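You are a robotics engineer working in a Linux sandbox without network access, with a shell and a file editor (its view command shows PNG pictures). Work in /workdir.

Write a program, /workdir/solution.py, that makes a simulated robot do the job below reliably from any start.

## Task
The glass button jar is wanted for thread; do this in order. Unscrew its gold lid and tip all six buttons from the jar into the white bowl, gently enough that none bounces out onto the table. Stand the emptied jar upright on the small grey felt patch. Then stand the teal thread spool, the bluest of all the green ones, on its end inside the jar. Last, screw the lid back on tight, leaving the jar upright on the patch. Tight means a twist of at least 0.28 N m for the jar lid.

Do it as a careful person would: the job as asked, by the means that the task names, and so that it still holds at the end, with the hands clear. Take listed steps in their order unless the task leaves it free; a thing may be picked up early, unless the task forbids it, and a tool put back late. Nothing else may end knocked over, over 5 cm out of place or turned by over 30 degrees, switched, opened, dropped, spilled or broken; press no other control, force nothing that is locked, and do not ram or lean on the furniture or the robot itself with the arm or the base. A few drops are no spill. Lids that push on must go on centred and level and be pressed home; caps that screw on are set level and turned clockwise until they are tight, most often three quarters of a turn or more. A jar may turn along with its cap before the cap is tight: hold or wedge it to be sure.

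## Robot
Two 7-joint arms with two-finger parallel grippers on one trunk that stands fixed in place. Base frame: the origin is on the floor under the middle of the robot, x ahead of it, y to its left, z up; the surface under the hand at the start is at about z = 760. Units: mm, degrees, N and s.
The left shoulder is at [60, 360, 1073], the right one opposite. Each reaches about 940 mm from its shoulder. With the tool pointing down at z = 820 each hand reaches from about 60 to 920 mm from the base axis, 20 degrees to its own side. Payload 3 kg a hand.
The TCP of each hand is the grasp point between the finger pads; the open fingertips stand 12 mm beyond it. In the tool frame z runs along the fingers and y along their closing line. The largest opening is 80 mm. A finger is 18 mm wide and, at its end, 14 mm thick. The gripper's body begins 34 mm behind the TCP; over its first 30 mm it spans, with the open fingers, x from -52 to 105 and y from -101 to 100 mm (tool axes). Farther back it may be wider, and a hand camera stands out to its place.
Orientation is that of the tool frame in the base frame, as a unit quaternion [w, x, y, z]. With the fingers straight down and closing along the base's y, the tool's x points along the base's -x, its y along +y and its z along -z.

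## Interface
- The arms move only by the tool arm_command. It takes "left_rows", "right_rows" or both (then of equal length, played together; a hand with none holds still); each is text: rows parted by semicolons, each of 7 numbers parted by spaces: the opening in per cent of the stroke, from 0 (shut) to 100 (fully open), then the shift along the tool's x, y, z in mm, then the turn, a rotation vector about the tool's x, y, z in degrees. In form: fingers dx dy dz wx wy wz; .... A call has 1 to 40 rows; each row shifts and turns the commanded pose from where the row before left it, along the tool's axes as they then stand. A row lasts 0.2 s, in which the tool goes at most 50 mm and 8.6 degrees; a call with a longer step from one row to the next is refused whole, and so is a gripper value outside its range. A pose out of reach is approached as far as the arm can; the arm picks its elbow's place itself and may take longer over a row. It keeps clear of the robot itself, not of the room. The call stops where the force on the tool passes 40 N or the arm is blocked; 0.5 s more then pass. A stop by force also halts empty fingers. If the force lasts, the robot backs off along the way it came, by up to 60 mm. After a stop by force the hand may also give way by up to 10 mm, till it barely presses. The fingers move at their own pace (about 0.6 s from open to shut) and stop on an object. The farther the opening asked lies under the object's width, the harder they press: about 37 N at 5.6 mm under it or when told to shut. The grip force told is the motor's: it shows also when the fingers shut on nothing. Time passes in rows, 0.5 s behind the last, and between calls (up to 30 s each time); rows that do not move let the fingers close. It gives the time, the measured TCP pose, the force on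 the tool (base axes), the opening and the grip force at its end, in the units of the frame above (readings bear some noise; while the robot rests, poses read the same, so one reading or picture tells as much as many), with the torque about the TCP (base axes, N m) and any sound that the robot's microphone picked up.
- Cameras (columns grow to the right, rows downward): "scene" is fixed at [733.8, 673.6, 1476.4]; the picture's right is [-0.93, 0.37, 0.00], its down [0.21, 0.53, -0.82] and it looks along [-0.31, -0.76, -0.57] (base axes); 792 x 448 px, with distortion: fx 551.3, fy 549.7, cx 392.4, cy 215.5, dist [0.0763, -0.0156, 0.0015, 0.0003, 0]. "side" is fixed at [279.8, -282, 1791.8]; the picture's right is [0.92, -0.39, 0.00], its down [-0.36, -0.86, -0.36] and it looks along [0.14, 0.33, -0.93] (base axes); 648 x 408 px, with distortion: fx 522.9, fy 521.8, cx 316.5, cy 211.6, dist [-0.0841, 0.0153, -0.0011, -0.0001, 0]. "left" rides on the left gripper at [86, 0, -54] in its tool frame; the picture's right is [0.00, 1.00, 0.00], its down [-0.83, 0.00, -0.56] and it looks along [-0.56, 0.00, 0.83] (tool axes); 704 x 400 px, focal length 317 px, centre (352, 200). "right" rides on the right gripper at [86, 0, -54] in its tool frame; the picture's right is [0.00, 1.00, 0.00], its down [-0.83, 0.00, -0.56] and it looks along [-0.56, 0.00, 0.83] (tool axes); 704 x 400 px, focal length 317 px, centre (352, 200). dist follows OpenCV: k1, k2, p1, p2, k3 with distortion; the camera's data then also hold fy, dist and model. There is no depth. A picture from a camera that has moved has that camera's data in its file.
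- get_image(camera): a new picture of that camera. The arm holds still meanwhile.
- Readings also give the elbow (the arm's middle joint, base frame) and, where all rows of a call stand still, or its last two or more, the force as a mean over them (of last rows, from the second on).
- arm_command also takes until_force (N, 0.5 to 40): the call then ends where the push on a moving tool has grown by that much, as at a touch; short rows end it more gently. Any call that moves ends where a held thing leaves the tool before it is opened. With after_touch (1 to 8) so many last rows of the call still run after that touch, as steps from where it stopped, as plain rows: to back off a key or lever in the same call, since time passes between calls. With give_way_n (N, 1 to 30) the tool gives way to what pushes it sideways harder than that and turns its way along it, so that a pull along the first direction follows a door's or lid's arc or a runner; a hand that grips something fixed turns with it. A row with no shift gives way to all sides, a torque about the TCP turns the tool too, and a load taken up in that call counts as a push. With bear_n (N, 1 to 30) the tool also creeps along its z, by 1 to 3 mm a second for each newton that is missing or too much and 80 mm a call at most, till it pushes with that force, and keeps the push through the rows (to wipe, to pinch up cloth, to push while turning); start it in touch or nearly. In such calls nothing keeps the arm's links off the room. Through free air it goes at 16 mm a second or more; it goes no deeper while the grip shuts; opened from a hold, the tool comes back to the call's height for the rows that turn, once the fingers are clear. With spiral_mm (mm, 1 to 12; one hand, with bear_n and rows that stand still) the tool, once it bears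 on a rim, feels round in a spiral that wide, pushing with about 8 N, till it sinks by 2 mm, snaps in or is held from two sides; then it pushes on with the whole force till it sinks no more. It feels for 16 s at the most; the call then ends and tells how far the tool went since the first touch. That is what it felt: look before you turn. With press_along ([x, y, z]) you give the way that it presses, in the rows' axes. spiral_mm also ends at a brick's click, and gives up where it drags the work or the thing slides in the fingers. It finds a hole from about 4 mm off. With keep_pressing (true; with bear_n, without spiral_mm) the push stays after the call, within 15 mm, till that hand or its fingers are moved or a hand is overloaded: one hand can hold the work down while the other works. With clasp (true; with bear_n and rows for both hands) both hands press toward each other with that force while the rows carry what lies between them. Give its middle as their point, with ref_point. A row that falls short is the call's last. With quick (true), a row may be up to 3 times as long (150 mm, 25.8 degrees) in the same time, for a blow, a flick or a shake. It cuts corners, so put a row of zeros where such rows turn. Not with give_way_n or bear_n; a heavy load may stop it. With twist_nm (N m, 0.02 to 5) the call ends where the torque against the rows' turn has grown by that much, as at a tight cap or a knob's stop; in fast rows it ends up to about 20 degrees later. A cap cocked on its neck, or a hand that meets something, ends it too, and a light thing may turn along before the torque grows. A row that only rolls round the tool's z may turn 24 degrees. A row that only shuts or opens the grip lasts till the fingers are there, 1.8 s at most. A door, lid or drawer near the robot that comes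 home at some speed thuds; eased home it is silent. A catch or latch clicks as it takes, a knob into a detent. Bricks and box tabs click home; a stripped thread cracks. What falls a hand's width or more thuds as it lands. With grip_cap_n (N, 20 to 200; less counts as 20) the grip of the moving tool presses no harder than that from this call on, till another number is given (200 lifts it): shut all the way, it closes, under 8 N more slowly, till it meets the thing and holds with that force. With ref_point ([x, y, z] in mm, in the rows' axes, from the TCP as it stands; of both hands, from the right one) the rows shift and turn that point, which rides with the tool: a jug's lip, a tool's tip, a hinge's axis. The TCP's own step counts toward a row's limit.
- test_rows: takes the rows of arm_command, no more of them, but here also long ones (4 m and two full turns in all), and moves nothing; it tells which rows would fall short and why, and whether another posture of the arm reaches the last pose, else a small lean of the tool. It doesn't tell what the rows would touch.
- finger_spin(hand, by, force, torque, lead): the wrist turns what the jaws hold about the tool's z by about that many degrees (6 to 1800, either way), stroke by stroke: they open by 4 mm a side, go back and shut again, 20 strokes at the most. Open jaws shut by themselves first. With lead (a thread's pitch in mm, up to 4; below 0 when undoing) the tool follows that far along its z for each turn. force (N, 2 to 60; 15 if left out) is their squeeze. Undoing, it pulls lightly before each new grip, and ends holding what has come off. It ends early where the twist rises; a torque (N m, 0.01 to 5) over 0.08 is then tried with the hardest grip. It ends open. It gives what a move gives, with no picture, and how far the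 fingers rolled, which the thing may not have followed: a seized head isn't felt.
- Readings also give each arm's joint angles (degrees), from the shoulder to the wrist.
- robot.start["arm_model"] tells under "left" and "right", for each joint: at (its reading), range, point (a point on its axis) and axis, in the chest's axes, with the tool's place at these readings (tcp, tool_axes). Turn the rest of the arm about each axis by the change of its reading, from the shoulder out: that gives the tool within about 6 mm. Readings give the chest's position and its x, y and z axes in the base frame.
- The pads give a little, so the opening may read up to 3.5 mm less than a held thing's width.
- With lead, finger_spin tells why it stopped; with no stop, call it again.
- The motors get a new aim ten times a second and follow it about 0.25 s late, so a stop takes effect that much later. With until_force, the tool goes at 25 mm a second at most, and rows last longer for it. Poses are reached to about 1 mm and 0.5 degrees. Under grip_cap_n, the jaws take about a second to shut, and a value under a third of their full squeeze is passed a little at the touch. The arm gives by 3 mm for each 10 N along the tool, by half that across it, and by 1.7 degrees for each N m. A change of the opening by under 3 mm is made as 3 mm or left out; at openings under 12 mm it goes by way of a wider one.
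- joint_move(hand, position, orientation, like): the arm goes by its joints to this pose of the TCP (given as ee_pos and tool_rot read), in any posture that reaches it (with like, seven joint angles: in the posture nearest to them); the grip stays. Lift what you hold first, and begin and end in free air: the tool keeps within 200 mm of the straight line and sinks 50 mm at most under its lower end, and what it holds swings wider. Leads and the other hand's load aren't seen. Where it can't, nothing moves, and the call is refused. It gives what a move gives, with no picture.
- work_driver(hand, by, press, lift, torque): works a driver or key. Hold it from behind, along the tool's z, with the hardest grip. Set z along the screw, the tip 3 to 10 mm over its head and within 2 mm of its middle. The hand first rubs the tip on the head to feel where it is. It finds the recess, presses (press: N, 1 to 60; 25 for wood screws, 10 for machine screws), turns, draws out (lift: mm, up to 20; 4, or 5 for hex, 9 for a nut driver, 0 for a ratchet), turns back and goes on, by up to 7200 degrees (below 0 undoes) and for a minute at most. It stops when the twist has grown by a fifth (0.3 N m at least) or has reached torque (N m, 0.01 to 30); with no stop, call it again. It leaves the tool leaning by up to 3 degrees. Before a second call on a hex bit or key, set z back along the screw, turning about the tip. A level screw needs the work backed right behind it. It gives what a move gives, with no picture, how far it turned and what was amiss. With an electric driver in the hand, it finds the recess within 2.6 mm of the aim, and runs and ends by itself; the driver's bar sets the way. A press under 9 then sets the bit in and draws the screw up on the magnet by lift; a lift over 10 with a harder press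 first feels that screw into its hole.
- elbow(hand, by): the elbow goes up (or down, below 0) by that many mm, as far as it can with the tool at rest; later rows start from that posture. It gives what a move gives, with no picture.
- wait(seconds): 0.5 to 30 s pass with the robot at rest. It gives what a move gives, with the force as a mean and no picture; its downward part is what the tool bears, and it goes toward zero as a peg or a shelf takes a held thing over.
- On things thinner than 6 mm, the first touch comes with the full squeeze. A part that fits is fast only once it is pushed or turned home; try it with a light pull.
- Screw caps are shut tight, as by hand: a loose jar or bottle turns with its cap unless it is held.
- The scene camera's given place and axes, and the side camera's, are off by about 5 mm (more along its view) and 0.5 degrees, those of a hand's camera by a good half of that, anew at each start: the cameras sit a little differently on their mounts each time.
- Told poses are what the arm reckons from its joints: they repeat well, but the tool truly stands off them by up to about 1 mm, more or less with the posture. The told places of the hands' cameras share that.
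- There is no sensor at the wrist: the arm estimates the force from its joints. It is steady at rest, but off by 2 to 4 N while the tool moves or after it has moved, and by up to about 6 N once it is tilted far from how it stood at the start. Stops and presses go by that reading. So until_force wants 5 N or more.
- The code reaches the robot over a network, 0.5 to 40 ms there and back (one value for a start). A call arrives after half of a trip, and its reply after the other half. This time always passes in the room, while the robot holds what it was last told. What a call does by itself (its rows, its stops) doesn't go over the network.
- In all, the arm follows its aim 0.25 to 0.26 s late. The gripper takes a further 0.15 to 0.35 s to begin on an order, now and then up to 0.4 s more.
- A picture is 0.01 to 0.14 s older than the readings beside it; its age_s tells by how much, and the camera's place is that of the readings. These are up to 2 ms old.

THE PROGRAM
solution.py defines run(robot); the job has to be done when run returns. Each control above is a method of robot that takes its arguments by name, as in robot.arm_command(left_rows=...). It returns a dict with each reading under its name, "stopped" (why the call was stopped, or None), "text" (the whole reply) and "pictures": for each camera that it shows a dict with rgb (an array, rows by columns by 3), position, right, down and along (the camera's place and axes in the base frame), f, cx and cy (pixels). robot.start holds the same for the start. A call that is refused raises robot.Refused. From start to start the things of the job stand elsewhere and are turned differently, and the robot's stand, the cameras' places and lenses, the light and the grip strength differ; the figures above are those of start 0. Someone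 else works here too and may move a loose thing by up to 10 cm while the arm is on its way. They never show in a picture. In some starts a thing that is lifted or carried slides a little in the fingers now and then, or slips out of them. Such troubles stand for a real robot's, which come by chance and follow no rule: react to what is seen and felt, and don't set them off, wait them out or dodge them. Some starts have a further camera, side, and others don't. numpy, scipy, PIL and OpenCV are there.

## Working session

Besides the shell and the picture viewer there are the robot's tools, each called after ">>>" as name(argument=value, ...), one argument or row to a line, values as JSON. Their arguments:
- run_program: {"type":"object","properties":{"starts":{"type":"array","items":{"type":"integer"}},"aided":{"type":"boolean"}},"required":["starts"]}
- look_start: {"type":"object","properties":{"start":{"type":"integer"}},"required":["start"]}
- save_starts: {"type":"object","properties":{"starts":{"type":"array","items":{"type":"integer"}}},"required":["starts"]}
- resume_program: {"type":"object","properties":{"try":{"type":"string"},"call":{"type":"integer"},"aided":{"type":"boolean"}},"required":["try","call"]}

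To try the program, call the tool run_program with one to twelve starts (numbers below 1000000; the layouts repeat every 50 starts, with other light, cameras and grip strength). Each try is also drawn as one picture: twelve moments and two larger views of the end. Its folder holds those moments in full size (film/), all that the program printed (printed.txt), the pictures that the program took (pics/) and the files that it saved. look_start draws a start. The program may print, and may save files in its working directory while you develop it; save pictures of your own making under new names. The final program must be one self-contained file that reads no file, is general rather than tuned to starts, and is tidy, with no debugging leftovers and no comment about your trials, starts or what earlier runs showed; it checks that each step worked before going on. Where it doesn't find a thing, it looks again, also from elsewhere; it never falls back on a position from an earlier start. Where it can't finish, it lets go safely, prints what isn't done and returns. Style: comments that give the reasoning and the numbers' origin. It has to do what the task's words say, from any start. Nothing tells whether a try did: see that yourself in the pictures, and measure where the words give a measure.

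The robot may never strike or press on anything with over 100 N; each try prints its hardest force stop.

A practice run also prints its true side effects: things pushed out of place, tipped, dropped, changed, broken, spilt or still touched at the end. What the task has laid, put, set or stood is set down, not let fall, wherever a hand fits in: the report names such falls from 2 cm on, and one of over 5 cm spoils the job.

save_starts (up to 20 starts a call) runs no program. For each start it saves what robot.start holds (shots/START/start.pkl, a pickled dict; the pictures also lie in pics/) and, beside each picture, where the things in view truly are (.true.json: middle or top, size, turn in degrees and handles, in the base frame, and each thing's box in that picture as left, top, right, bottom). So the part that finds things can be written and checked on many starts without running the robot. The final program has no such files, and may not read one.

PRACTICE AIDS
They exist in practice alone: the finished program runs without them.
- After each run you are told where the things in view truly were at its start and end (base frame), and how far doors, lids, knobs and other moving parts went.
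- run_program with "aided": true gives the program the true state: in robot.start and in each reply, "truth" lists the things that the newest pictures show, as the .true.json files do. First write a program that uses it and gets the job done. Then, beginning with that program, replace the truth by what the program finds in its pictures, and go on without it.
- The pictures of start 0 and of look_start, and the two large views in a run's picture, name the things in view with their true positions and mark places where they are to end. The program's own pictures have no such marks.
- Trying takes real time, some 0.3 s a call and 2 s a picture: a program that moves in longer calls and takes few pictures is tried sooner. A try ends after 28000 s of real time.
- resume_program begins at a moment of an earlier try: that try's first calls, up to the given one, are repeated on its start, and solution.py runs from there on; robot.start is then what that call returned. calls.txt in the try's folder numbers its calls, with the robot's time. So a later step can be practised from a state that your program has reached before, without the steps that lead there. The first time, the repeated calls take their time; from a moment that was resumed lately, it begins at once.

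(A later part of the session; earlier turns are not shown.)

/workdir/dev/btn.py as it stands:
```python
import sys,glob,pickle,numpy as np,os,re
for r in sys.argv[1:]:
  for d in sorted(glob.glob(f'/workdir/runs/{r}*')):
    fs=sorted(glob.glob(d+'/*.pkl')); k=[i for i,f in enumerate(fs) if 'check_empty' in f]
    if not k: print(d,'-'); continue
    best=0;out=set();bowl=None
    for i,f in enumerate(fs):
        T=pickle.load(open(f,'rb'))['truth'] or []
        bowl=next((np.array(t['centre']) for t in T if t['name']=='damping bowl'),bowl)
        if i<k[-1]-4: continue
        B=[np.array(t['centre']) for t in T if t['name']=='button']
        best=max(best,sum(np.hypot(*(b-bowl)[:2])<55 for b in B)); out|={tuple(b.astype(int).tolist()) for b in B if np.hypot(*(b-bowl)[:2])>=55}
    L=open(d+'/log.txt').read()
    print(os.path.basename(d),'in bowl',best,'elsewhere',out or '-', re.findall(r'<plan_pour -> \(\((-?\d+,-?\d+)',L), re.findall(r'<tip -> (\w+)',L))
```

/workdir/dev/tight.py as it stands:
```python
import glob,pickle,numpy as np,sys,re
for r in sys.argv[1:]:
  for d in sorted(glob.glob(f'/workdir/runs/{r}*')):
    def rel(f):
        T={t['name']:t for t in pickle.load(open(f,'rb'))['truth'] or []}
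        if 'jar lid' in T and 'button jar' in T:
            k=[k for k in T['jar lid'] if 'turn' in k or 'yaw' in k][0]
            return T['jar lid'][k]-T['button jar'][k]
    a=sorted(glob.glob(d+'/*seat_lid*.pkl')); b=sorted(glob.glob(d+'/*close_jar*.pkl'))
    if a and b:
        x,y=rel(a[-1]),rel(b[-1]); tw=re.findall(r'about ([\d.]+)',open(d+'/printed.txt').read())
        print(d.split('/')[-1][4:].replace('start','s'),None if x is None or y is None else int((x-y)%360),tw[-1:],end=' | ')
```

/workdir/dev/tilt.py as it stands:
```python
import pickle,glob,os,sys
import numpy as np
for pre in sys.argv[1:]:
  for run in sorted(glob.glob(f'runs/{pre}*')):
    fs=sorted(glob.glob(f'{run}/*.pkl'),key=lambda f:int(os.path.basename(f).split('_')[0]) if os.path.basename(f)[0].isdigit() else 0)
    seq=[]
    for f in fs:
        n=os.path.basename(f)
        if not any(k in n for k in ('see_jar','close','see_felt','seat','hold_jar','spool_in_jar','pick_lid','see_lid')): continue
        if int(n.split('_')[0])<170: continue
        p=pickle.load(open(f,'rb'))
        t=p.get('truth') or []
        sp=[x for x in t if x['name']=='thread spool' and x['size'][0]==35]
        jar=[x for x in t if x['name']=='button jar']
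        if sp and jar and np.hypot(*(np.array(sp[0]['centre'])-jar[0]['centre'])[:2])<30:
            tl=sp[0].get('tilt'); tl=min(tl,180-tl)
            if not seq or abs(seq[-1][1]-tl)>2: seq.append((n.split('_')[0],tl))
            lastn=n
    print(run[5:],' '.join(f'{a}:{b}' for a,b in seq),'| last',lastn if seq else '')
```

>>> run_program(
  starts=[281,251,260,261,264,289,209,212,213,214],
  aided=true,
)

```text
start 281: the program ran to its end; ended at 585 s after 395 calls; force stops 0; side effects: none; picture: runs/079_start281/film.png
truly, at the start (base frame, mm): button jar middle [304.0, 53.0, 809.0], turned 111.0 degrees; damping bowl middle [361.0, -239.0, 786.0], turned -34.0 degrees; button middle [295.0, 42.0, 766.0], turned 151.0 degrees; button middle [290.0, 55.0, 769.0], turned -129.0 degrees; button middle [309.0, 40.0, 769.0], turned -89.0 degrees; felt patch middle [424.0, 489.0, 761.0], turned -153.0 degrees; thread spool middle [758.0, 189.0, 778.0], turned 31.0 degrees; snap press lever middle [762.0, -160.0, 1070.0], turned to -0.0 degrees (shut 0.0, open 32.0); jar lid middle [304.0, 53.0, 854.0], turned 111.0 degrees; press ram middle [822.0, -160.0, 922.0], slid to -0.0 (shut 0.0, open 39.0); tailors chalk middle [552.0, -219.0, 763.0], turned -70.0 degrees; snap fastener middle [691.0, -93.0, 766.0], turned -90.0 degrees; snap fastener middle [698.0, -51.0, 766.0], turned -90.0 degrees; leaf green thread spool middle [640.0, 119.0, 777.0], turned 33.0 degrees; sticky tape roll middle [692.0, -233.0, 805.0], turned -8.0 degrees; snap tray middle [710.0, -75.0, 767.0], turned -94.0 degrees
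truly, at the end (base frame, mm): button jar middle [422.0, 485.0, 812.0], turned 120.0 degrees; damping bowl middle [361.0, -239.0, 786.0], turned -34.0 degrees; button middle [374.0, -256.0, 775.0], turned 24.0 degrees; button middle [375.0, -252.0, 771.0], turned -59.0 degrees; button middle [353.0, -258.0, 774.0], turned -17.0 degrees; button middle [362.0, -242.0, 769.0], turned -146.0 degrees; button middle [362.0, -235.0, 775.0], turned -127.0 degrees; button middle [354.0, -224.0, 771.0], turned -101.0 degrees; felt patch middle [424.0, 489.0, 761.0], turned -153.0 degrees; thread spool middle [422.0, 484.0, 795.0], turned -150.0 degrees; jar lid middle [422.0, 485.0, 857.0], turned 136.0 degrees; stitch length dial middle [644.0, 701.0, 978.0], turned to -20.0 degrees (shut -60.0, open 60.0)
truly, parts that move: snap press lever turns from 0 (shut) to 32 (open) degrees: -0 at the start, -0 to -0 on the way, -0 at the end; press ram slides from 0 (shut) to 39 (open) mm: -0 at the start, -0 to -0 on the way, -0 at the end; lint roller drum turns from 0 (shut) to 360 (open) degrees: 0 at the start, 0 to 0 on the way, 0 at the end; stitch length dial turns from -60 (shut) to 60 (open) degrees: -20 at the start, -20 to -20 on the way, -20 at the end; stitch pattern dial turns from -60 (shut) to 60 (open) degrees: -60 at the start, -60 to -60 on the way, -60 at the end; handwheel turns from 0 (shut) to 360 (open) degrees: -0 at the start, -0 to -0 on the way, -0 at the end; power switch slides from 0 (shut) to 22 (open) mm: 0 at the start, 0 to 0 on the way, 0 at the end; bobbin winder shaft turns from 0 (shut) to 360 (open) degrees: 0 at the start, 0 to 0 on the way, 0 at the end
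The lid is tightened to about 0.69 N m.
Done.

start 251: the program ran to its end; ended at 484 s after 320 calls; force stops 0; side effects: none; picture: runs/079_start251/film.png
truly, at the start (base frame, mm): button jar middle [339.0, -18.0, 809.0], turned -24.0 degrees; damping bowl middle [372.0, -281.0, 786.0], turned 147.0 degrees; button middle [337.0, -4.0, 766.0], turned 16.0 degrees; button middle [350.0, -10.0, 769.0], turned 96.0 degrees; button middle [326.0, -13.0, 769.0], turned 136.0 degrees; button middle [341.0, -32.0, 769.0], turned 176.0 degrees; felt patch middle [336.0, 448.0, 761.0], turned 133.0 degrees; thread spool middle [758.0, 139.0, 778.0], turned 31.0 degrees; snap press lever middle [762.0, -210.0, 1070.0], turned to -0.0 degrees (shut 0.0, open 32.0); press ram middle [822.0, -210.0, 922.0], slid to -0.0 (shut 0.0, open 39.0); handwheel middle [705.0, 581.0, 975.0], turned to -0.0 degrees (shut 0.0, open 360.0); sticky tape roll middle [692.0, -283.0, 805.0], turned -8.0 degrees; bobbin winder shaft middle [695.0, 640.0, 1039.0], turned to 0.0 degrees (shut 0.0, open 360.0); snap fastener middle [691.0, -143.0, 766.0], turned -90.0 degrees; snap fastener middle [698.0, -101.0, 766.0], turned -90.0 degrees; tape dispenser middle [670.0, -280.0, 787.0], turned -8.0 degrees
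truly, at the end (base frame, mm): button jar middle [340.0, 448.0, 812.0], turned 114.0 degrees; damping bowl middle [372.0, -281.0, 786.0], turned 147.0 degrees; button middle [388.0, -292.0, 772.0], turned 175.0 degrees; button middle [373.0, -285.0, 774.0], turned 59.0 degrees; button middle [353.0, -280.0, 769.0], turned 1.0 degrees; button middle [359.0, -303.0, 774.0], turned -28.0 degrees; button middle [375.0, -297.0, 769.0], turned 104.0 degrees; button middle [373.0, -262.0, 769.0], turned 3.0 degrees; felt patch middle [336.0, 447.0, 761.0], turned 133.0 degrees; thread spool middle [339.0, 448.0, 795.0], turned -147.0 degrees; jar lid middle [340.0, 448.0, 857.0], turned 154.0 degrees; stitch length dial middle [644.0, 651.0, 978.0], turned to -20.0 degrees (shut -60.0, open 60.0); bobbin winder shaft middle [695.0, 640.0, 1039.0], turned to 0.0 degrees (shut 0.0, open 360.0); bobbin winder lever middle [687.0, 692.0, 1043.0], slid to 0.0 (shut 0.0, open 20.0); handwheel middle [705.0, 581.0, 975.0], turned to -0.0 degrees (shut 0.0, open 360.0)
truly, parts that move: snap press lever turns from 0 (shut) to 32 (open) degrees: -0 at the start, -0 to -0 on the way, -0 at the end; press ram slides from 0 (shut) to 39 (open) mm: -0 at the start, -0 to -0 on the way, -0 at the end; handwheel turns from 0 (shut) to 360 (open) degrees: -0 at the start, -0 to -0 on the way, -0 at the end; bobbin winder shaft turns from 0 (shut) to 360 (open) degrees: 0 at the start, 0 to 0 on the way, 0 at the end; lint roller drum turns from 0 (shut) to 360 (open) degrees: 0 at the start, 0 to 0 on the way, 0 at the end; stitch length dial turns from -60 (shut) to 60 (open) degrees: -20 at the start, -20 to -20 on the way, -20 at the end; stitch pattern dial turns from -60 (shut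) to 60 (open) degrees: -60 at the start, -60 to -60 on the way, -60 at the end; bobbin winder lever slides from 0 (shut) to 20 (open) mm: 0 at the start, 0 to 0 on the way, 0 at the end
The lid is tightened to about 1.03 N m.
Done.

start 260: the program ran to its end; ended at 482 s after 328 calls; force stops 0; side effects: none; picture: runs/079_start260/film.png
truly, at the start (base frame, mm): button jar middle [267.0, 134.0, 809.0], turned 86.0 degrees; damping bowl middle [401.0, 80.0, 786.0], turned -164.0 degrees; button middle [278.0, 126.0, 766.0], turned 166.0 degrees; button middle [255.0, 142.0, 769.0], turned -154.0 degrees; button middle [266.0, 120.0, 769.0], turned -114.0 degrees; felt patch middle [376.0, 470.0, 761.0], turned -143.0 degrees; thread spool middle [758.0, 189.0, 778.0], turned 31.0 degrees; snap press lever middle [762.0, -160.0, 1070.0], turned to -0.0 degrees (shut 0.0, open 32.0); lint roller middle [619.0, 446.0, 785.0], turned 1.0 degrees; handwheel middle [705.0, 631.0, 975.0], turned to -0.0 degrees (shut 0.0, open 360.0); stitch length dial middle [644.0, 701.0, 978.0], turned to -20.0 degrees (shut -60.0, open 60.0); moss green thread spool middle [568.0, 328.0, 775.0], turned 34.0 degrees; bobbin winder shaft middle [695.0, 690.0, 1039.0], turned to 0.0 degrees (shut 0.0, open 360.0); forest green thread spool middle [596.0, 345.0, 775.0], turned 33.0 degrees; felt patch middle [570.0, 535.0, 761.0], turned -85.0 degrees; jar lid middle [267.0, 134.0, 854.0], turned 86.0 degrees
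truly, at the end (base frame, mm): button jar middle [374.0, 471.0, 812.0], turned 131.0 degrees; damping bowl middle [401.0, 80.0, 786.0], turned -164.0 degrees; button middle [390.0, 84.0, 771.0], turned -22.0 degrees; button middle [402.0, 102.0, 771.0], turned -20.0 degrees; felt patch middle [374.0, 469.0, 761.0], turned -143.0 degrees; thread spool middle [374.0, 472.0, 795.0], turned -145.0 degrees; jar lid middle [374.0, 471.0, 857.0], turned -16.0 degrees; stitch length dial middle [644.0, 701.0, 978.0], turned to -20.0 degrees (shut -60.0, open 60.0)
truly, parts that move: snap press lever turns from 0 (shut) to 32 (open) degrees: -0 at the start, -0 to -0 on the way, -0 at the end; handwheel turns from 0 (shut) to 360 (open) degrees: -0 at the start, -0 to -0 on the way, -0 at the end; stitch length dial turns from -60 (shut) to 60 (open) degrees: -20 at the start, -20 to -20 on the way, -20 at the end; bobbin winder shaft turns from 0 (shut) to 360 (open) degrees: 0 at the start, 0 to 0 on the way, 0 at the end; press ram slides from 0 (shut) to 39 (open) mm: -0 at the start, -0 to -0 on the way, -0 at the end; lint roller drum turns from 0 (shut) to 360 (open) degrees: 0 at the start, 0 to 0 on the way, 0 at the end; power switch slides from 0 (shut) to 22 (open) mm: 0 at the start, 0 to 0 on the way, 0 at the end; stitch pattern dial turns from -60 (shut) to 60 (open) degrees: -60 at the start, -60 to -60 on the way, -60 at the end
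The lid is tightened to about 0.61 N m.
Done.

start 261: the program ran to its end; ended at 622 s after 409 calls; force stops 0; side effects: none; picture: runs/079_start261/film.png
truly, at the start (base frame, mm): button jar middle [206.0, -6.0, 809.0], turned 170.0 degrees; damping bowl middle [327.0, -196.0, 786.0], turned 15.0 degrees; button middle [192.0, -4.0, 766.0], turned 170.0 degrees; button middle [211.0, -19.0, 766.0], turned -150.0 degrees; button middle [215.0, 5.0, 766.0], turned -110.0 degrees; button middle [197.0, -17.0, 769.0], turned -70.0 degrees; button middle [220.0, -8.0, 769.0], turned -30.0 degrees; button middle [201.0, 7.0, 769.0], turned 10.0 degrees; felt patch middle [396.0, 453.0, 761.0], turned 163.0 degrees; thread spool middle [708.0, 139.0, 778.0], turned 31.0 degrees; snap press lever middle [712.0, -210.0, 1070.0], turned to -0.0 degrees (shut 0.0, open 32.0); moss green thread spool middle [518.0, 278.0, 775.0], turned 34.0 degrees; forest green thread spool middle [546.0, 295.0, 775.0], turned 33.0 degrees; lint roller middle [569.0, 396.0, 785.0], turned 1.0 degrees; handwheel middle [655.0, 581.0, 975.0], turned to -0.0 degrees (shut 0.0, open 360.0); forest green thread spool middle [551.0, 194.0, 775.0], turned 33.0 degrees
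truly, at the end (base frame, mm): button jar middle [397.0, 454.0, 812.0], turned -61.0 degrees; damping bowl middle [327.0, -196.0, 786.0], turned 15.0 degrees; button middle [330.0, -185.0, 769.0], turned -12.0 degrees; button middle [341.0, -194.0, 772.0], turned -73.0 degrees; button middle [344.0, -203.0, 769.0], turned 30.0 degrees; button middle [326.0, -221.0, 772.0], turned 145.0 degrees; button middle [310.0, -198.0, 769.0], turned -11.0 degrees; button middle [348.0, -215.0, 776.0], turned -149.0 degrees; felt patch middle [398.0, 453.0, 761.0], turned 163.0 degrees; thread spool middle [397.0, 455.0, 795.0], turned -166.0 degrees; jar lid middle [397.0, 454.0, 857.0], turned -46.0 degrees; stitch length dial middle [594.0, 651.0, 978.0], turned to -20.0 degrees (shut -60.0, open 60.0); handwheel middle [655.0, 581.0, 975.0], turned to -0.0 degrees (shut 0.0, open 360.0); stitch pattern dial middle [594.0, 651.0, 895.0], turned to -60.0 degrees (shut -60.0, open 60.0); linen square middle [504.0, -573.0, 773.0], its own corners [[370.0, -452.0, 773.0], [378.0, -689.0, 774.0], [621.0, -686.0, 773.0], [614.0, -449.0, 774.0]], 100% lying open; pressing mat middle [500.0, -570.0, 766.0], turned -89.0 degrees
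truly, parts that move: snap press lever turns from 0 (shut) to 32 (open) degrees: -0 at the start, -0 to -0 on the way, -0 at the end; handwheel turns from 0 (shut) to 360 (open) degrees: -0 at the start, -0 to -0 on the way, -0 at the end; press ram slides from 0 (shut) to 39 (open) mm: -0 at the start, -0 to -0 on the way, -0 at the end; bobbin winder shaft turns from 0 (shut) to 360 (open) degrees: 0 at the start, 0 to 0 on the way, 0 at the end; lint roller drum turns from 0 (shut) to 360 (open) degrees: 0 at the start, 0 to 0 on the way, 0 at the end; stitch length dial turns from -60 (shut) to 60 (open) degrees: -20 at the start, -20 to -20 on the way, -20 at the end; stitch pattern dial turns from -60 (shut) to 60 (open) degrees: -60 at the start, -60 to -60 on the way, -60 at the end; power switch slides from 0 (shut) to 22 (open) mm: 0 at the start, 0 to 0 on the way, 0 at the end
While unscrewing the lid: the left arm cannot get there
While unscrewing the lid: the left arm cannot get there
The lid is tightened to about 0.88 N m.
Done.

start 264: the program ran to its end; ended at 488 s after 328 calls; force stops 0; side effects: none; picture: runs/079_start264/film.png
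truly, at the start (base frame, mm): button jar middle [544.0, 23.0, 809.0], turned -4.0 degrees; damping bowl middle [413.0, -293.0, 786.0], turned 147.0 degrees; button middle [558.0, 22.0, 766.0], turned -4.0 degrees; button middle [538.0, 35.0, 766.0], turned 36.0 degrees; button middle [536.0, 11.0, 766.0], turned 76.0 degrees; button middle [552.0, 34.0, 769.0], turned 116.0 degrees; button middle [530.0, 24.0, 769.0], turned 156.0 degrees; button middle [550.0, 10.0, 769.0], turned -164.0 degrees; felt patch middle [463.0, 396.0, 761.0], turned 179.0 degrees; thread spool middle [758.0, 139.0, 778.0], turned 31.0 degrees; snap press lever middle [762.0, -210.0, 1070.0], turned to -0.0 degrees (shut 0.0, open 32.0); press ram middle [822.0, -210.0, 922.0], slid to -0.0 (shut 0.0, open 39.0); handwheel middle [705.0, 581.0, 975.0], turned to -0.0 degrees (shut 0.0, open 360.0); sticky tape roll middle [692.0, -283.0, 805.0], turned -8.0 degrees; bobbin winder shaft middle [695.0, 640.0, 1039.0], turned to 0.0 degrees (shut 0.0, open 360.0); lint roller middle [619.0, 396.0, 785.0], turned 1.0 degrees
truly, at the end (base frame, mm): button jar middle [464.0, 399.0, 812.0], turned 18.0 degrees; damping bowl middle [413.0, -293.0, 786.0], turned 147.0 degrees; button middle [405.0, -276.0, 769.0], turned 179.0 degrees; button middle [396.0, -302.0, 772.0], turned 32.0 degrees; button middle [428.0, -301.0, 769.0], turned 5.0 degrees; button middle [427.0, -312.0, 774.0], turned 5.0 degrees; button middle [410.0, -299.0, 771.0], turned -43.0 degrees; button middle [427.0, -281.0, 771.0], turned -103.0 degrees; felt patch middle [464.0, 397.0, 761.0], turned 178.0 degrees; thread spool middle [464.0, 400.0, 795.0], turned -88.0 degrees; jar lid middle [464.0, 399.0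, 857.0], turned 132.0 degrees; stitch length dial middle [644.0, 651.0, 978.0], turned to -20.0 degrees (shut -60.0, open 60.0); bobbin winder shaft middle [695.0, 640.0, 1039.0], turned to 0.0 degrees (shut 0.0, open 360.0); bobbin winder lever middle [687.0, 692.0, 1043.0], slid to 0.0 (shut 0.0, open 20.0); handwheel middle [705.0, 581.0, 975.0], turned to -0.0 degrees (shut 0.0, open 360.0)
truly, parts that move: snap press lever turns from 0 (shut) to 32 (open) degrees: -0 at the start, -0 to -0 on the way, -0 at the end; press ram slides from 0 (shut) to 39 (open) mm: -0 at the start, -0 to -0 on the way, -0 at the end; handwheel turns from 0 (shut) to 360 (open) degrees: -0 at the start, -0 to -0 on the way, -0 at the end; bobbin winder shaft turns from 0 (shut) to 360 (open) degrees: 0 at the start, 0 to 0 on the way, 0 at the end; lint roller drum turns from 0 (shut) to 360 (open) degrees: 0 at the start, 0 to 0 on the way, 0 at the end; stitch length dial turns from -60 (shut) to 60 (open) degrees: -20 at the start, -20 to -20 on the way, -20 at the end; bobbin winder lever slides from 0 (shut) to 20 (open) mm: 0 at the start, 0 to 0 on the way, 0 at the end; stitch pattern dial turns from -60 (shut) to 60 (open) degrees: -60 at the start, -60 to -60 on the way, -60 at the end
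The lid is tightened to about 0.61 N m.
Done.

start 289: the program ran to its end; ended at 570 s after 388 calls; force stops 0; side effects: none; picture: runs/079_start289/film.png
truly, at the start (base frame, mm): button jar middle [366.0, -73.0, 809.0], turned 158.0 degrees; damping bowl middle [419.0, -205.0, 786.0], turned 81.0 degrees; button middle [353.0, -68.0, 766.0], turned 158.0 degrees; button middle [368.0, -87.0, 766.0], turned -162.0 degrees; button middle [377.0, -65.0, 766.0], turned -122.0 degrees; button middle [355.0, -82.0, 769.0], turned -82.0 degrees; button middle [379.0, -78.0, 769.0], turned -42.0 degrees; button middle [364.0, -59.0, 769.0], turned -2.0 degrees; felt patch middle [465.0, 509.0, 761.0], turned -47.0 degrees; thread spool middle [808.0, 189.0, 778.0], turned 31.0 degrees; jar lid middle [366.0, -73.0, 854.0], turned 158.0 degrees; snap press lever middle [812.0, -160.0, 1070.0], turned to -0.0 degrees (shut 0.0, open 32.0); moss green thread spool middle [618.0, 328.0, 775.0], turned 34.0 degrees; forest green thread spool middle [646.0, 345.0, 775.0], turned 33.0 degrees; forest green thread spool middle [651.0, 244.0, 775.0], turned 33.0 degrees; forest green thread spool middle [678.0, 258.0, 775.0], turned 33.0 degrees
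truly, at the end (base frame, mm): button jar middle [466.0, 507.0, 812.0], turned 168.0 degrees; damping bowl middle [419.0, -205.0, 786.0], turned 81.0 degrees; button middle [433.0, -225.0, 773.0], turned -82.0 degrees; button middle [415.0, -195.0, 769.0], turned 13.0 degrees; button middle [436.0, -198.0, 772.0], turned -97.0 degrees; button middle [417.0, -235.0, 774.0], turned 44.0 degrees; button middle [431.0, -211.0, 772.0], turned 49.0 degrees; button middle [411.0, -223.0, 773.0], turned -159.0 degrees; felt patch middle [465.0, 509.0, 761.0], turned -47.0 degrees; thread spool middle [465.0, 506.0, 795.0], turned -151.0 degrees; jar lid middle [466.0, 507.0, 857.0], turned 52.0 degrees
truly, parts that move: snap press lever turns from 0 (shut) to 32 (open) degrees: -0 at the start, -0 to -0 on the way, -0 at the end; press ram slides from 0 (shut) to 39 (open) mm: -0 at the start, -0 to -0 on the way, -0 at the end; handwheel turns from 0 (shut) to 360 (open) degrees: -0 at the start, -0 to -0 on the way, -0 at the end; lint roller drum turns from 0 (shut) to 360 (open) degrees: 0 at the start, 0 to 0 on the way, 0 at the end; power switch slides from 0 (shut) to 22 (open) mm: 0 at the start, 0 to 0 on the way, 0 at the end; bobbin winder shaft turns from 0 (shut) to 360 (open) degrees: 0 at the start, 0 to 0 on the way, 0 at the end; stitch length dial turns from -60 (shut) to 60 (open) degrees: -20 at the start, -20 to -20 on the way, -20 at the end; stitch pattern dial turns from -60 (shut) to 60 (open) degrees: -60 at the start, -60 to -60 on the way, -60 at the end
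The lid is tightened to about 0.62 N m.
Done.

start 209: the program ran to its end; ended at 487 s after 320 calls; force stops 0; side effects: none; picture: runs/079_start209/film.png
truly, at the start (base frame, mm): button jar middle [297.0, 55.0, 809.0], turned -135.0 degrees; damping bowl middle [406.0, -236.0, 786.0], turned 43.0 degrees; button middle [287.0, 45.0, 766.0], turned -135.0 degrees; button middle [310.0, 51.0, 766.0], turned -95.0 degrees; button middle [301.0, 42.0, 769.0], turned -15.0 degrees; button middle [307.0, 65.0, 769.0], turned 25.0 degrees; button middle [284.0, 58.0, 769.0], turned 65.0 degrees; felt patch middle [377.0, 398.0, 761.0], turned -38.0 degrees; thread spool middle [758.0, 89.0, 778.0], turned 31.0 degrees; snap press lever middle [762.0, -260.0, 1070.0], turned to -0.0 degrees (shut 0.0, open 32.0); handwheel middle [705.0, 531.0, 975.0], turned to -0.0 degrees (shut 0.0, open 360.0); lint roller middle [619.0, 346.0, 785.0], turned 1.0 degrees; press ram middle [822.0, -260.0, 922.0], slid to -0.0 (shut 0.0, open 39.0); stitch length dial middle [644.0, 601.0, 978.0], turned to -20.0 degrees (shut -60.0, open 60.0); moss green thread spool middle [568.0, 228.0, 775.0], turned 34.0 degrees; bobbin winder shaft middle [695.0, 590.0, 1039.0], turned to 0.0 degrees (shut 0.0, open 360.0)
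truly, at the end (base frame, mm): button jar middle [382.0, 397.0, 812.0], turned -5.0 degrees; damping bowl middle [406.0, -236.0, 786.0], turned 43.0 degrees; button middle [426.0, -235.0, 771.0], turned 1.0 degrees; button middle [409.0, -241.0, 772.0], turned 130.0 degrees; button middle [399.0, -255.0, 773.0], turned 116.0 degrees; button middle [389.0, -229.0, 769.0], turned 107.0 degrees; button middle [408.0, -220.0, 772.0], turned 57.0 degrees; button middle [412.0, -253.0, 769.0], turned -7.0 degrees; felt patch middle [379.0, 401.0, 761.0], turned -38.0 degrees; thread spool middle [382.0, 397.0, 795.0], turned -166.0 degrees; jar lid middle [382.0, 397.0, 857.0], turned 118.0 degrees; stitch length dial middle [644.0, 601.0, 978.0], turned to -20.0 degrees (shut -60.0, open 60.0); bobbin winder shaft middle [695.0, 590.0, 1039.0], turned to 0.0 degrees (shut 0.0, open 360.0); bobbin winder lever middle [687.0, 642.0, 1043.0], slid to 0.0 (shut 0.0, open 20.0); stitch pattern dial middle [644.0, 601.0, 895.0], turned to -60.0 degrees (shut -60.0, open 60.0); handwheel middle [705.0, 531.0, 975.0], turned to -0.0 degrees (shut 0.0, open 360.0)
truly, parts that move: snap press lever turns from 0 (shut) to 32 (open) degrees: -0 at the start, -0 to -0 on the way, -0 at the end; handwheel turns from 0 (shut) to 360 (open) degrees: -0 at the start, -0 to -0 on the way, -0 at the end; press ram slides from 0 (shut) to 39 (open) mm: -0 at the start, -0 to -0 on the way, -0 at the end; stitch length dial turns from -60 (shut) to 60 (open) degrees: -20 at the start, -20 to -20 on the way, -20 at the end; bobbin winder shaft turns from 0 (shut) to 360 (open) degrees: 0 at the start, 0 to 0 on the way, 0 at the end; stitch pattern dial turns from -60 (shut) to 60 (open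) degrees: -60 at the start, -60 to -60 on the way, -60 at the end; power switch slides from 0 (shut) to 22 (open) mm: 0 at the start, 0 to 0 on the way, 0 at the end; bobbin winder lever slides from 0 (shut) to 20 (open) mm: 0 at the start, 0 to 0 on the way, 0 at the end
The lid is tightened to about 0.61 N m.
Done.

start 212: the program ran to its end; ended at 495 s after 330 calls; force stops 0; side effects: none; picture: runs/079_start212/film.png
truly, at the start (base frame, mm): button jar middle [512.0, 75.0, 809.0], turned 0.0 degrees; damping bowl middle [312.0, -317.0, 786.0], turned 104.0 degrees; button middle [526.0, 75.0, 766.0], turned 0.0 degrees; button middle [505.0, 87.0, 766.0], turned 40.0 degrees; button middle [505.0, 63.0, 766.0], turned 80.0 degrees; button middle [519.0, 87.0, 769.0], turned 120.0 degrees; button middle [498.0, 75.0, 769.0], turned 160.0 degrees; button middle [519.0, 63.0, 769.0], turned -160.0 degrees; felt patch middle [419.0, 407.0, 761.0], turned -139.0 degrees; thread spool middle [758.0, 89.0, 778.0], turned 31.0 degrees; snap press lever middle [762.0, -260.0, 1070.0], turned to -0.0 degrees (shut 0.0, open 32.0); press ram middle [822.0, -260.0, 922.0], slid to -0.0 (shut 0.0, open 39.0); jar lid middle [512.0, 75.0, 854.0], turned 0.0 degrees; handwheel middle [705.0, 531.0, 975.0], turned to -0.0 degrees (shut 0.0, open 360.0); bobbin winder shaft middle [695.0, 590.0, 1039.0], turned to 0.0 degrees (shut 0.0, open 360.0); stitch length dial middle [644.0, 601.0, 978.0], turned to -20.0 degrees (shut -60.0, open 60.0)
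truly, at the end (base frame, mm): button jar middle [421.0, 407.0, 812.0], turned 70.0 degrees; damping bowl middle [312.0, -317.0, 786.0], turned 104.0 degrees; button middle [293.0, -314.0, 772.0], turned -116.0 degrees; button middle [322.0, -332.0, 769.0], turned -98.0 degrees; button middle [296.0, -327.0, 769.0], turned 152.0 degrees; button middle [290.0, -335.0, 775.0], turned -117.0 degrees; button middle [326.0, -311.0, 769.0], turned 81.0 degrees; button middle [308.0, -298.0, 769.0], turned -20.0 degrees; felt patch middle [421.0, 408.0, 761.0], turned -139.0 degrees; thread spool middle [420.0, 407.0, 795.0], turned -165.0 degrees; jar lid middle [421.0, 407.0, 857.0], turned -151.0 degrees; stitch length dial middle [644.0, 601.0, 978.0], turned to -20.0 degrees (shut -60.0, open 60.0); bobbin winder shaft middle [695.0, 590.0, 1039.0], turned to 0.0 degrees (shut 0.0, open 360.0); bobbin winder lever middle [687.0, 642.0, 1043.0], slid to 0.0 (shut 0.0, open 20.0); stitch pattern dial middle [644.0, 601.0, 895.0], turned to -60.0 degrees (shut -60.0, open 60.0); handwheel middle [705.0, 531.0, 975.0], turned to -0.0 degrees (shut 0.0, open 360.0)
truly, parts that move: snap press lever turns from 0 (shut) to 32 (open) degrees: -0 at the start, -0 to -0 on the way, -0 at the end; press ram slides from 0 (shut) to 39 (open) mm: -0 at the start, -0 to -0 on the way, -0 at the end; handwheel turns from 0 (shut) to 360 (open) degrees: -0 at the start, -0 to -0 on the way, -0 at the end; bobbin winder shaft turns from 0 (shut) to 360 (open) degrees: 0 at the start, 0 to 0 on the way, 0 at the end; stitch length dial turns from -60 (shut) to 60 (open) degrees: -20 at the start, -20 to -20 on the way, -20 at the end; stitch pattern dial turns from -60 (shut) to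 60 (open) degrees: -60 at the start, -60 to -60 on the way, -60 at the end; power switch slides from 0 (shut) to 22 (open) mm: 0 at the start, 0 to 0 on the way, 0 at the end; lint roller drum turns from 0 (shut) to 360 (open) degrees: 0 at the start, 0 to 0 on the way, 0 at the end
The lid is tightened to about 0.91 N m.
Done.

start 213: the program ran to its end; ended at 478 s after 327 calls; force stops 0; side effects: none; picture: runs/079_start213/film.png
truly, at the start (base frame, mm): button jar middle [473.0, 200.0, 809.0], turned 2.0 degrees; damping bowl middle [390.0, -202.0, 786.0], turned -91.0 degrees; button middle [487.0, 200.0, 766.0], turned 2.0 degrees; button middle [466.0, 212.0, 766.0], turned 42.0 degrees; button middle [466.0, 188.0, 766.0], turned 82.0 degrees; button middle [480.0, 212.0, 769.0], turned 122.0 degrees; button middle [459.0, 200.0, 769.0], turned 162.0 degrees; button middle [480.0, 188.0, 769.0], turned -158.0 degrees; felt patch middle [308.0, 336.0, 761.0], turned 99.0 degrees; thread spool middle [758.0, 189.0, 778.0], turned 31.0 degrees; snap press lever middle [762.0, -160.0, 1070.0], turned to -0.0 degrees (shut 0.0, open 32.0); jar lid middle [473.0, 200.0, 854.0], turned 2.0 degrees; moss green thread spool middle [568.0, 328.0, 775.0], turned 34.0 degrees; leaf green thread spool middle [640.0, 119.0, 777.0], turned 33.0 degrees; lint roller middle [619.0, 446.0, 785.0], turned 1.0 degrees; taped bottle green thread spool middle [609.0, 166.0, 777.0], turned 34.0 degrees
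truly, at the end (base frame, mm): button jar middle [308.0, 337.0, 812.0], turned 107.0 degrees; damping bowl middle [390.0, -202.0, 786.0], turned -91.0 degrees; button middle [417.0, -190.0, 774.0], turned 117.0 degrees; button middle [398.0, -231.0, 774.0], turned 43.0 degrees; button middle [406.0, -209.0, 772.0], turned -102.0 degrees; button middle [382.0, -199.0, 769.0], turned 52.0 degrees; button middle [390.0, -224.0, 774.0], turned 68.0 degrees; felt patch middle [309.0, 336.0, 761.0], turned 99.0 degrees; thread spool middle [308.0, 337.0, 795.0], turned 173.0 degrees; jar lid middle [308.0, 337.0, 857.0], turned 101.0 degrees; stitch length dial middle [644.0, 701.0, 978.0], turned to -20.0 degrees (shut -60.0, open 60.0)
truly, parts that move: snap press lever turns from 0 (shut) to 32 (open) degrees: -0 at the start, -0 to -0 on the way, -0 at the end; press ram slides from 0 (shut) to 39 (open) mm: -0 at the start, -0 to -0 on the way, -0 at the end; lint roller drum turns from 0 (shut) to 360 (open) degrees: 0 at the start, 0 to 0 on the way, 0 at the end; handwheel turns from 0 (shut) to 360 (open) degrees: -0 at the start, -0 to -0 on the way, -0 at the end; stitch length dial turns from -60 (shut) to 60 (open) degrees: -20 at the start, -20 to -20 on the way, -20 at the end; iron heat dial turns from 0 (shut) to 270 (open) degrees: 0 at the start, 0 to 0 on the way, 0 at the end; stitch pattern dial turns from -60 (shut) to 60 (open) degrees: -60 at the start, -60 to -60 on the way, -60 at the end
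The lid is tightened to about 0.67 N m.
Done.

start 214: the program ran to its end; ended at 473 s after 324 calls; force stops 0; side effects: none; picture: runs/079_start214/film.png
truly, at the start (base frame, mm): button jar middle [544.0, 23.0, 809.0], turned -4.0 degrees; damping bowl middle [413.0, -293.0, 786.0], turned 147.0 degrees; button middle [558.0, 22.0, 766.0], turned -4.0 degrees; button middle [538.0, 35.0, 766.0], turned 36.0 degrees; button middle [536.0, 11.0, 766.0], turned 76.0 degrees; button middle [552.0, 34.0, 769.0], turned 116.0 degrees; button middle [530.0, 24.0, 769.0], turned 156.0 degrees; button middle [550.0, 10.0, 769.0], turned -164.0 degrees; felt patch middle [463.0, 396.0, 761.0], turned 179.0 degrees; thread spool middle [758.0, 139.0, 778.0], turned 31.0 degrees; snap press lever middle [762.0, -210.0, 1070.0], turned to -0.0 degrees (shut 0.0, open 32.0); press ram middle [822.0, -210.0, 922.0], slid to -0.0 (shut 0.0, open 39.0); jar lid middle [544.0, 23.0, 854.0], turned -4.0 degrees; sticky tape roll middle [692.0, -283.0, 805.0], turned -8.0 degrees; snap fastener middle [691.0, -143.0, 766.0], turned -90.0 degrees; snap fastener middle [698.0, -101.0, 766.0], turned -90.0 degrees
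truly, at the end (base frame, mm): button jar middle [462.0, 396.0, 812.0], turned 20.0 degrees; damping bowl middle [413.0, -293.0, 786.0], turned 147.0 degrees; button middle [406.0, -277.0, 771.0], turned 41.0 degrees; button middle [388.0, -312.0, 775.0], turned 25.0 degrees; button middle [395.0, -292.0, 769.0], turned -21.0 degrees; button middle [416.0, -303.0, 772.0], turned 43.0 degrees; button middle [418.0, -307.0, 769.0], turned 14.0 degrees; button middle [426.0, -285.0, 769.0], turned -23.0 degrees; felt patch middle [463.0, 397.0, 761.0], turned 179.0 degrees; thread spool middle [462.0, 396.0, 795.0], turned -145.0 degrees; jar lid middle [462.0, 396.0, 857.0], turned -176.0 degrees; stitch length dial middle [644.0, 651.0, 978.0], turned to -20.0 degrees (shut -60.0, open 60.0); bobbin winder shaft middle [695.0, 640.0, 1039.0], turned to 0.0 degrees (shut 0.0, open 360.0); bobbin winder lever middle [687.0, 692.0, 1043.0], slid to 0.0 (shut 0.0, open 20.0); handwheel middle [705.0, 581.0, 975.0], turned to -0.0 degrees (shut 0.0, open 360.0)
truly, parts that move: snap press lever turns from 0 (shut) to 32 (open) degrees: -0 at the start, -0 to -0 on the way, -0 at the end; press ram slides from 0 (shut) to 39 (open) mm: -0 at the start, -0 to -0 on the way, -0 at the end; handwheel turns from 0 (shut) to 360 (open) degrees: -0 at the start, -0 to -0 on the way, -0 at the end; lint roller drum turns from 0 (shut) to 360 (open) degrees: 0 at the start, 0 to 0 on the way, 0 at the end; bobbin winder shaft turns from 0 (shut) to 360 (open) degrees: 0 at the start, 0 to 0 on the way, 0 at the end; stitch length dial turns from -60 (shut) to 60 (open) degrees: -20 at the start, -20 to -20 on the way, -20 at the end; bobbin winder lever slides from 0 (shut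) to 20 (open) mm: 0 at the start, 0 to 0 on the way, 0 at the end; stitch pattern dial turns from -60 (shut) to 60 (open) degrees: -60 at the start, -60 to -60 on the way, -60 at the end
The lid is tightened to about 0.92 N m.
Done.
```

```bash
cd /workdir; python3 dev/btn.py 079 | cut -c1-50; python3 dev/tilt.py 079; python3 dev/tight.py 079; echo; grep -h "spool_stirred" runs/079*/log.txt | awk '{printf "%s ",$NF}'; echo; ./lg 079_start261 60 135 | grep -v "find_\|shot\|fingers\|see_\|descend\|feel" | cut -c1-170 | head -60
```

```text
079_start209 in bowl 6 elsewhere - ['-80,-25'] ['T
079_start212 in bowl 6 elsewhere - ['-60,-50'] ['T
079_start213 in bowl 6 elsewhere - ['-60,-25'] ['T
079_start214 in bowl 6 elsewhere - ['-60,-25'] ['T
079_start251 in bowl 6 elsewhere - ['-80,-25'] ['T
079_start260 in bowl 6 elsewhere - ['0,0'] ['True'
079_start261 in bowl 6 elsewhere - ['-60,-25'] ['T
079_start264 in bowl 6 elsewhere - ['-60,-25'] ['T
079_start281 in bowl 6 elsewhere - ['-60,-25'] ['T
079_start289 in bowl 6 elsewhere - ['-60,-25'] ['T
079_start209 229:0 | last 317_see_jar_left.pkl
079_start212 233:0 | last 329_see_jar_left.pkl
079_start213 232:0 | last 325_see_jar_left.pkl
079_start214 224:0 | last 321_see_jar_left.pkl
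079_start251 223:0 | last 318_see_jar_left.pkl
079_start260 232:0 | last 327_see_jar_left.pkl
079_start261 311:0 | last 404_see_jar_left.pkl
079_start264 233:0 | last 327_see_jar_left.pkl
079_start281 260:0 | last 391_see_jar_left.pkl
079_start289 253:0 | last 385_see_jar_left.pkl
s209 270 ['0.61'] | s212 270 ['0.91'] | s213 270 ['0.67'] | s214 270 ['0.92'] | s251 271 ['1.03'] | s260 270 ['0.61'] | s261 270 ['0.88'] | s264 269 ['0.61'] | s281 270 ['0.69'] | s289 270 ['0.62'] | 
0.00 0.00 0.00 0.00 0.00 0.00 0.00 0.00 0.00 0.00 
 61 65.8 open_jar 
 61 65.8 plan_hold ((-40,40),(-50,10),(-50,-10))
 64 70.6 holds [205.4 -7.4 760.] ((-40,40),(-50,10),(-50,-10))
 64 70.6 <holds -> [9] 
 64 70.6 <plan_hold -> [9] 
 66 75.1 hold_jar [9]
 78 89.7 take right jar T[204.7 -6.7 760.]  64
 80 93.2 lid_hand_over [5]
 83 98.3 REFUSED joint_move it found no way there; nothing moved gap 34 (start 66 end 34) links 7 7
 84 98.3 test_rows: left hand would fall short: row 5 (row 5: joint 1 at its end (1 is at the shoulder); short by 7.0 mm and 2.0 degrees; no clear pos
 84 98.3 !! lid_hand_over the left arm cannot get there
 84 98.3 !! open_jar the left arm cannot get there
 84 98.3 let_go 
 84 98.3 free_worker 
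 84 98.3 free_holder 
 84 98.3 release_jar 
 93 117.2 open_jar 
 93 117.2 plan_hold ((-40,40),(-50,10),(-50,-10))
 97 123.2 holds [204.5 -8.8 760.] ((-40,40),(-50,10),(-50,-10))
 97 123.2 <holds -> [9] 
 97 123.2 <plan_hold -> [9] 
 99 128.5 hold_jar [9]
 111 142.9 take right jar T[203.7 -7.4 760.]  64
 113 146.6 lid_hand_over [5]
 116 152.0 REFUSED joint_move it found no way there; nothing moved gap 34 (start 67 end 34) links 7 7
 117 152.0 test_rows: left hand would fall short: row 5 (row 5: joint 1 at its end (1 is at the shoulder); short by 8.0 mm and 3.0 degrees; no clear p
 117 152.0 !! lid_hand_over the left arm cannot get there
 117 152.0 !! open_jar the left arm cannot get there
 117 152.0 let_go 
 117 152.0 free_worker 
 117 152.0 free_holder 
 117 152.0 release_jar 
 126 170.8 open_jar 
 126 170.8 plan_hold ((-40,40),(-50,10),(-50,-10))
 129 174.8 holds [204.4 -9.6 760.] ((-40,40),(-50,10),(-50,-10))
 129 174.8 <holds -> [9] 
 129 174.8 workplaces [204.4 -9.6 760.] ((-40,40),(-50,10),(-50,-10))
 129 174.8 holds [295. -5. 760.] ((-40,40),(-50,10),(-50,-10))
 129 174.8 <holds -> [7] 
 129 174.8 holds [355. 0. 760.] ((-40,40),(-50,10),(-50,-10))
 129 174.8 <holds -> [8] 
 129 174.8 holds [320. 50. 760.] ((-40,40),(-50,10),(-50,-10))
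 129 174.8 <holds -> [6] 
 129 174.8 holds [320. -60. 760.] ((-40,40),(-50,10),(-50,-10))
 129 174.8 <holds -> [4] 
 129 174.8 holds [255. 40. 760.] ((-40,40),(-50,10),(-50,-10))
 129 174.8 <holds -> [8] 
 129 174.8 holds [260. -55. 760.] ((-40,40),(-50,10),(-50,-10))
 129 174.8 <holds -> ([5]) 
 129 174.8 holds [380. -55. 760.] ((-40,40),(-50,10),(-50,-10))
 129 174.8 <holds -> [6] 
 129 174.8 holds [280. 95. 760.] ((-40,40),(-50,10),(-50,-10))
 129 174.8 <holds -> ([5],[5],[5]) 
 129 174.8 holds [380. 55. 760.] ((-40,40),(-50,10),(-50,-10))
 129 174.8 <holds -> [7] 
 129 174.8 holds [415. -5. 760.] ((-40,40),(-50,10),(-50,-10))
 129 174.8 <holds -> [9] 
 129 174.8 <workplaces -> ([355. 0. 760.],[380. 55. 760.],[415. -5. 760.]) 
 129 174.8 shift_jar ([355. 0. 760.],[380. 55. 760.],[415. -5. 760.])
```

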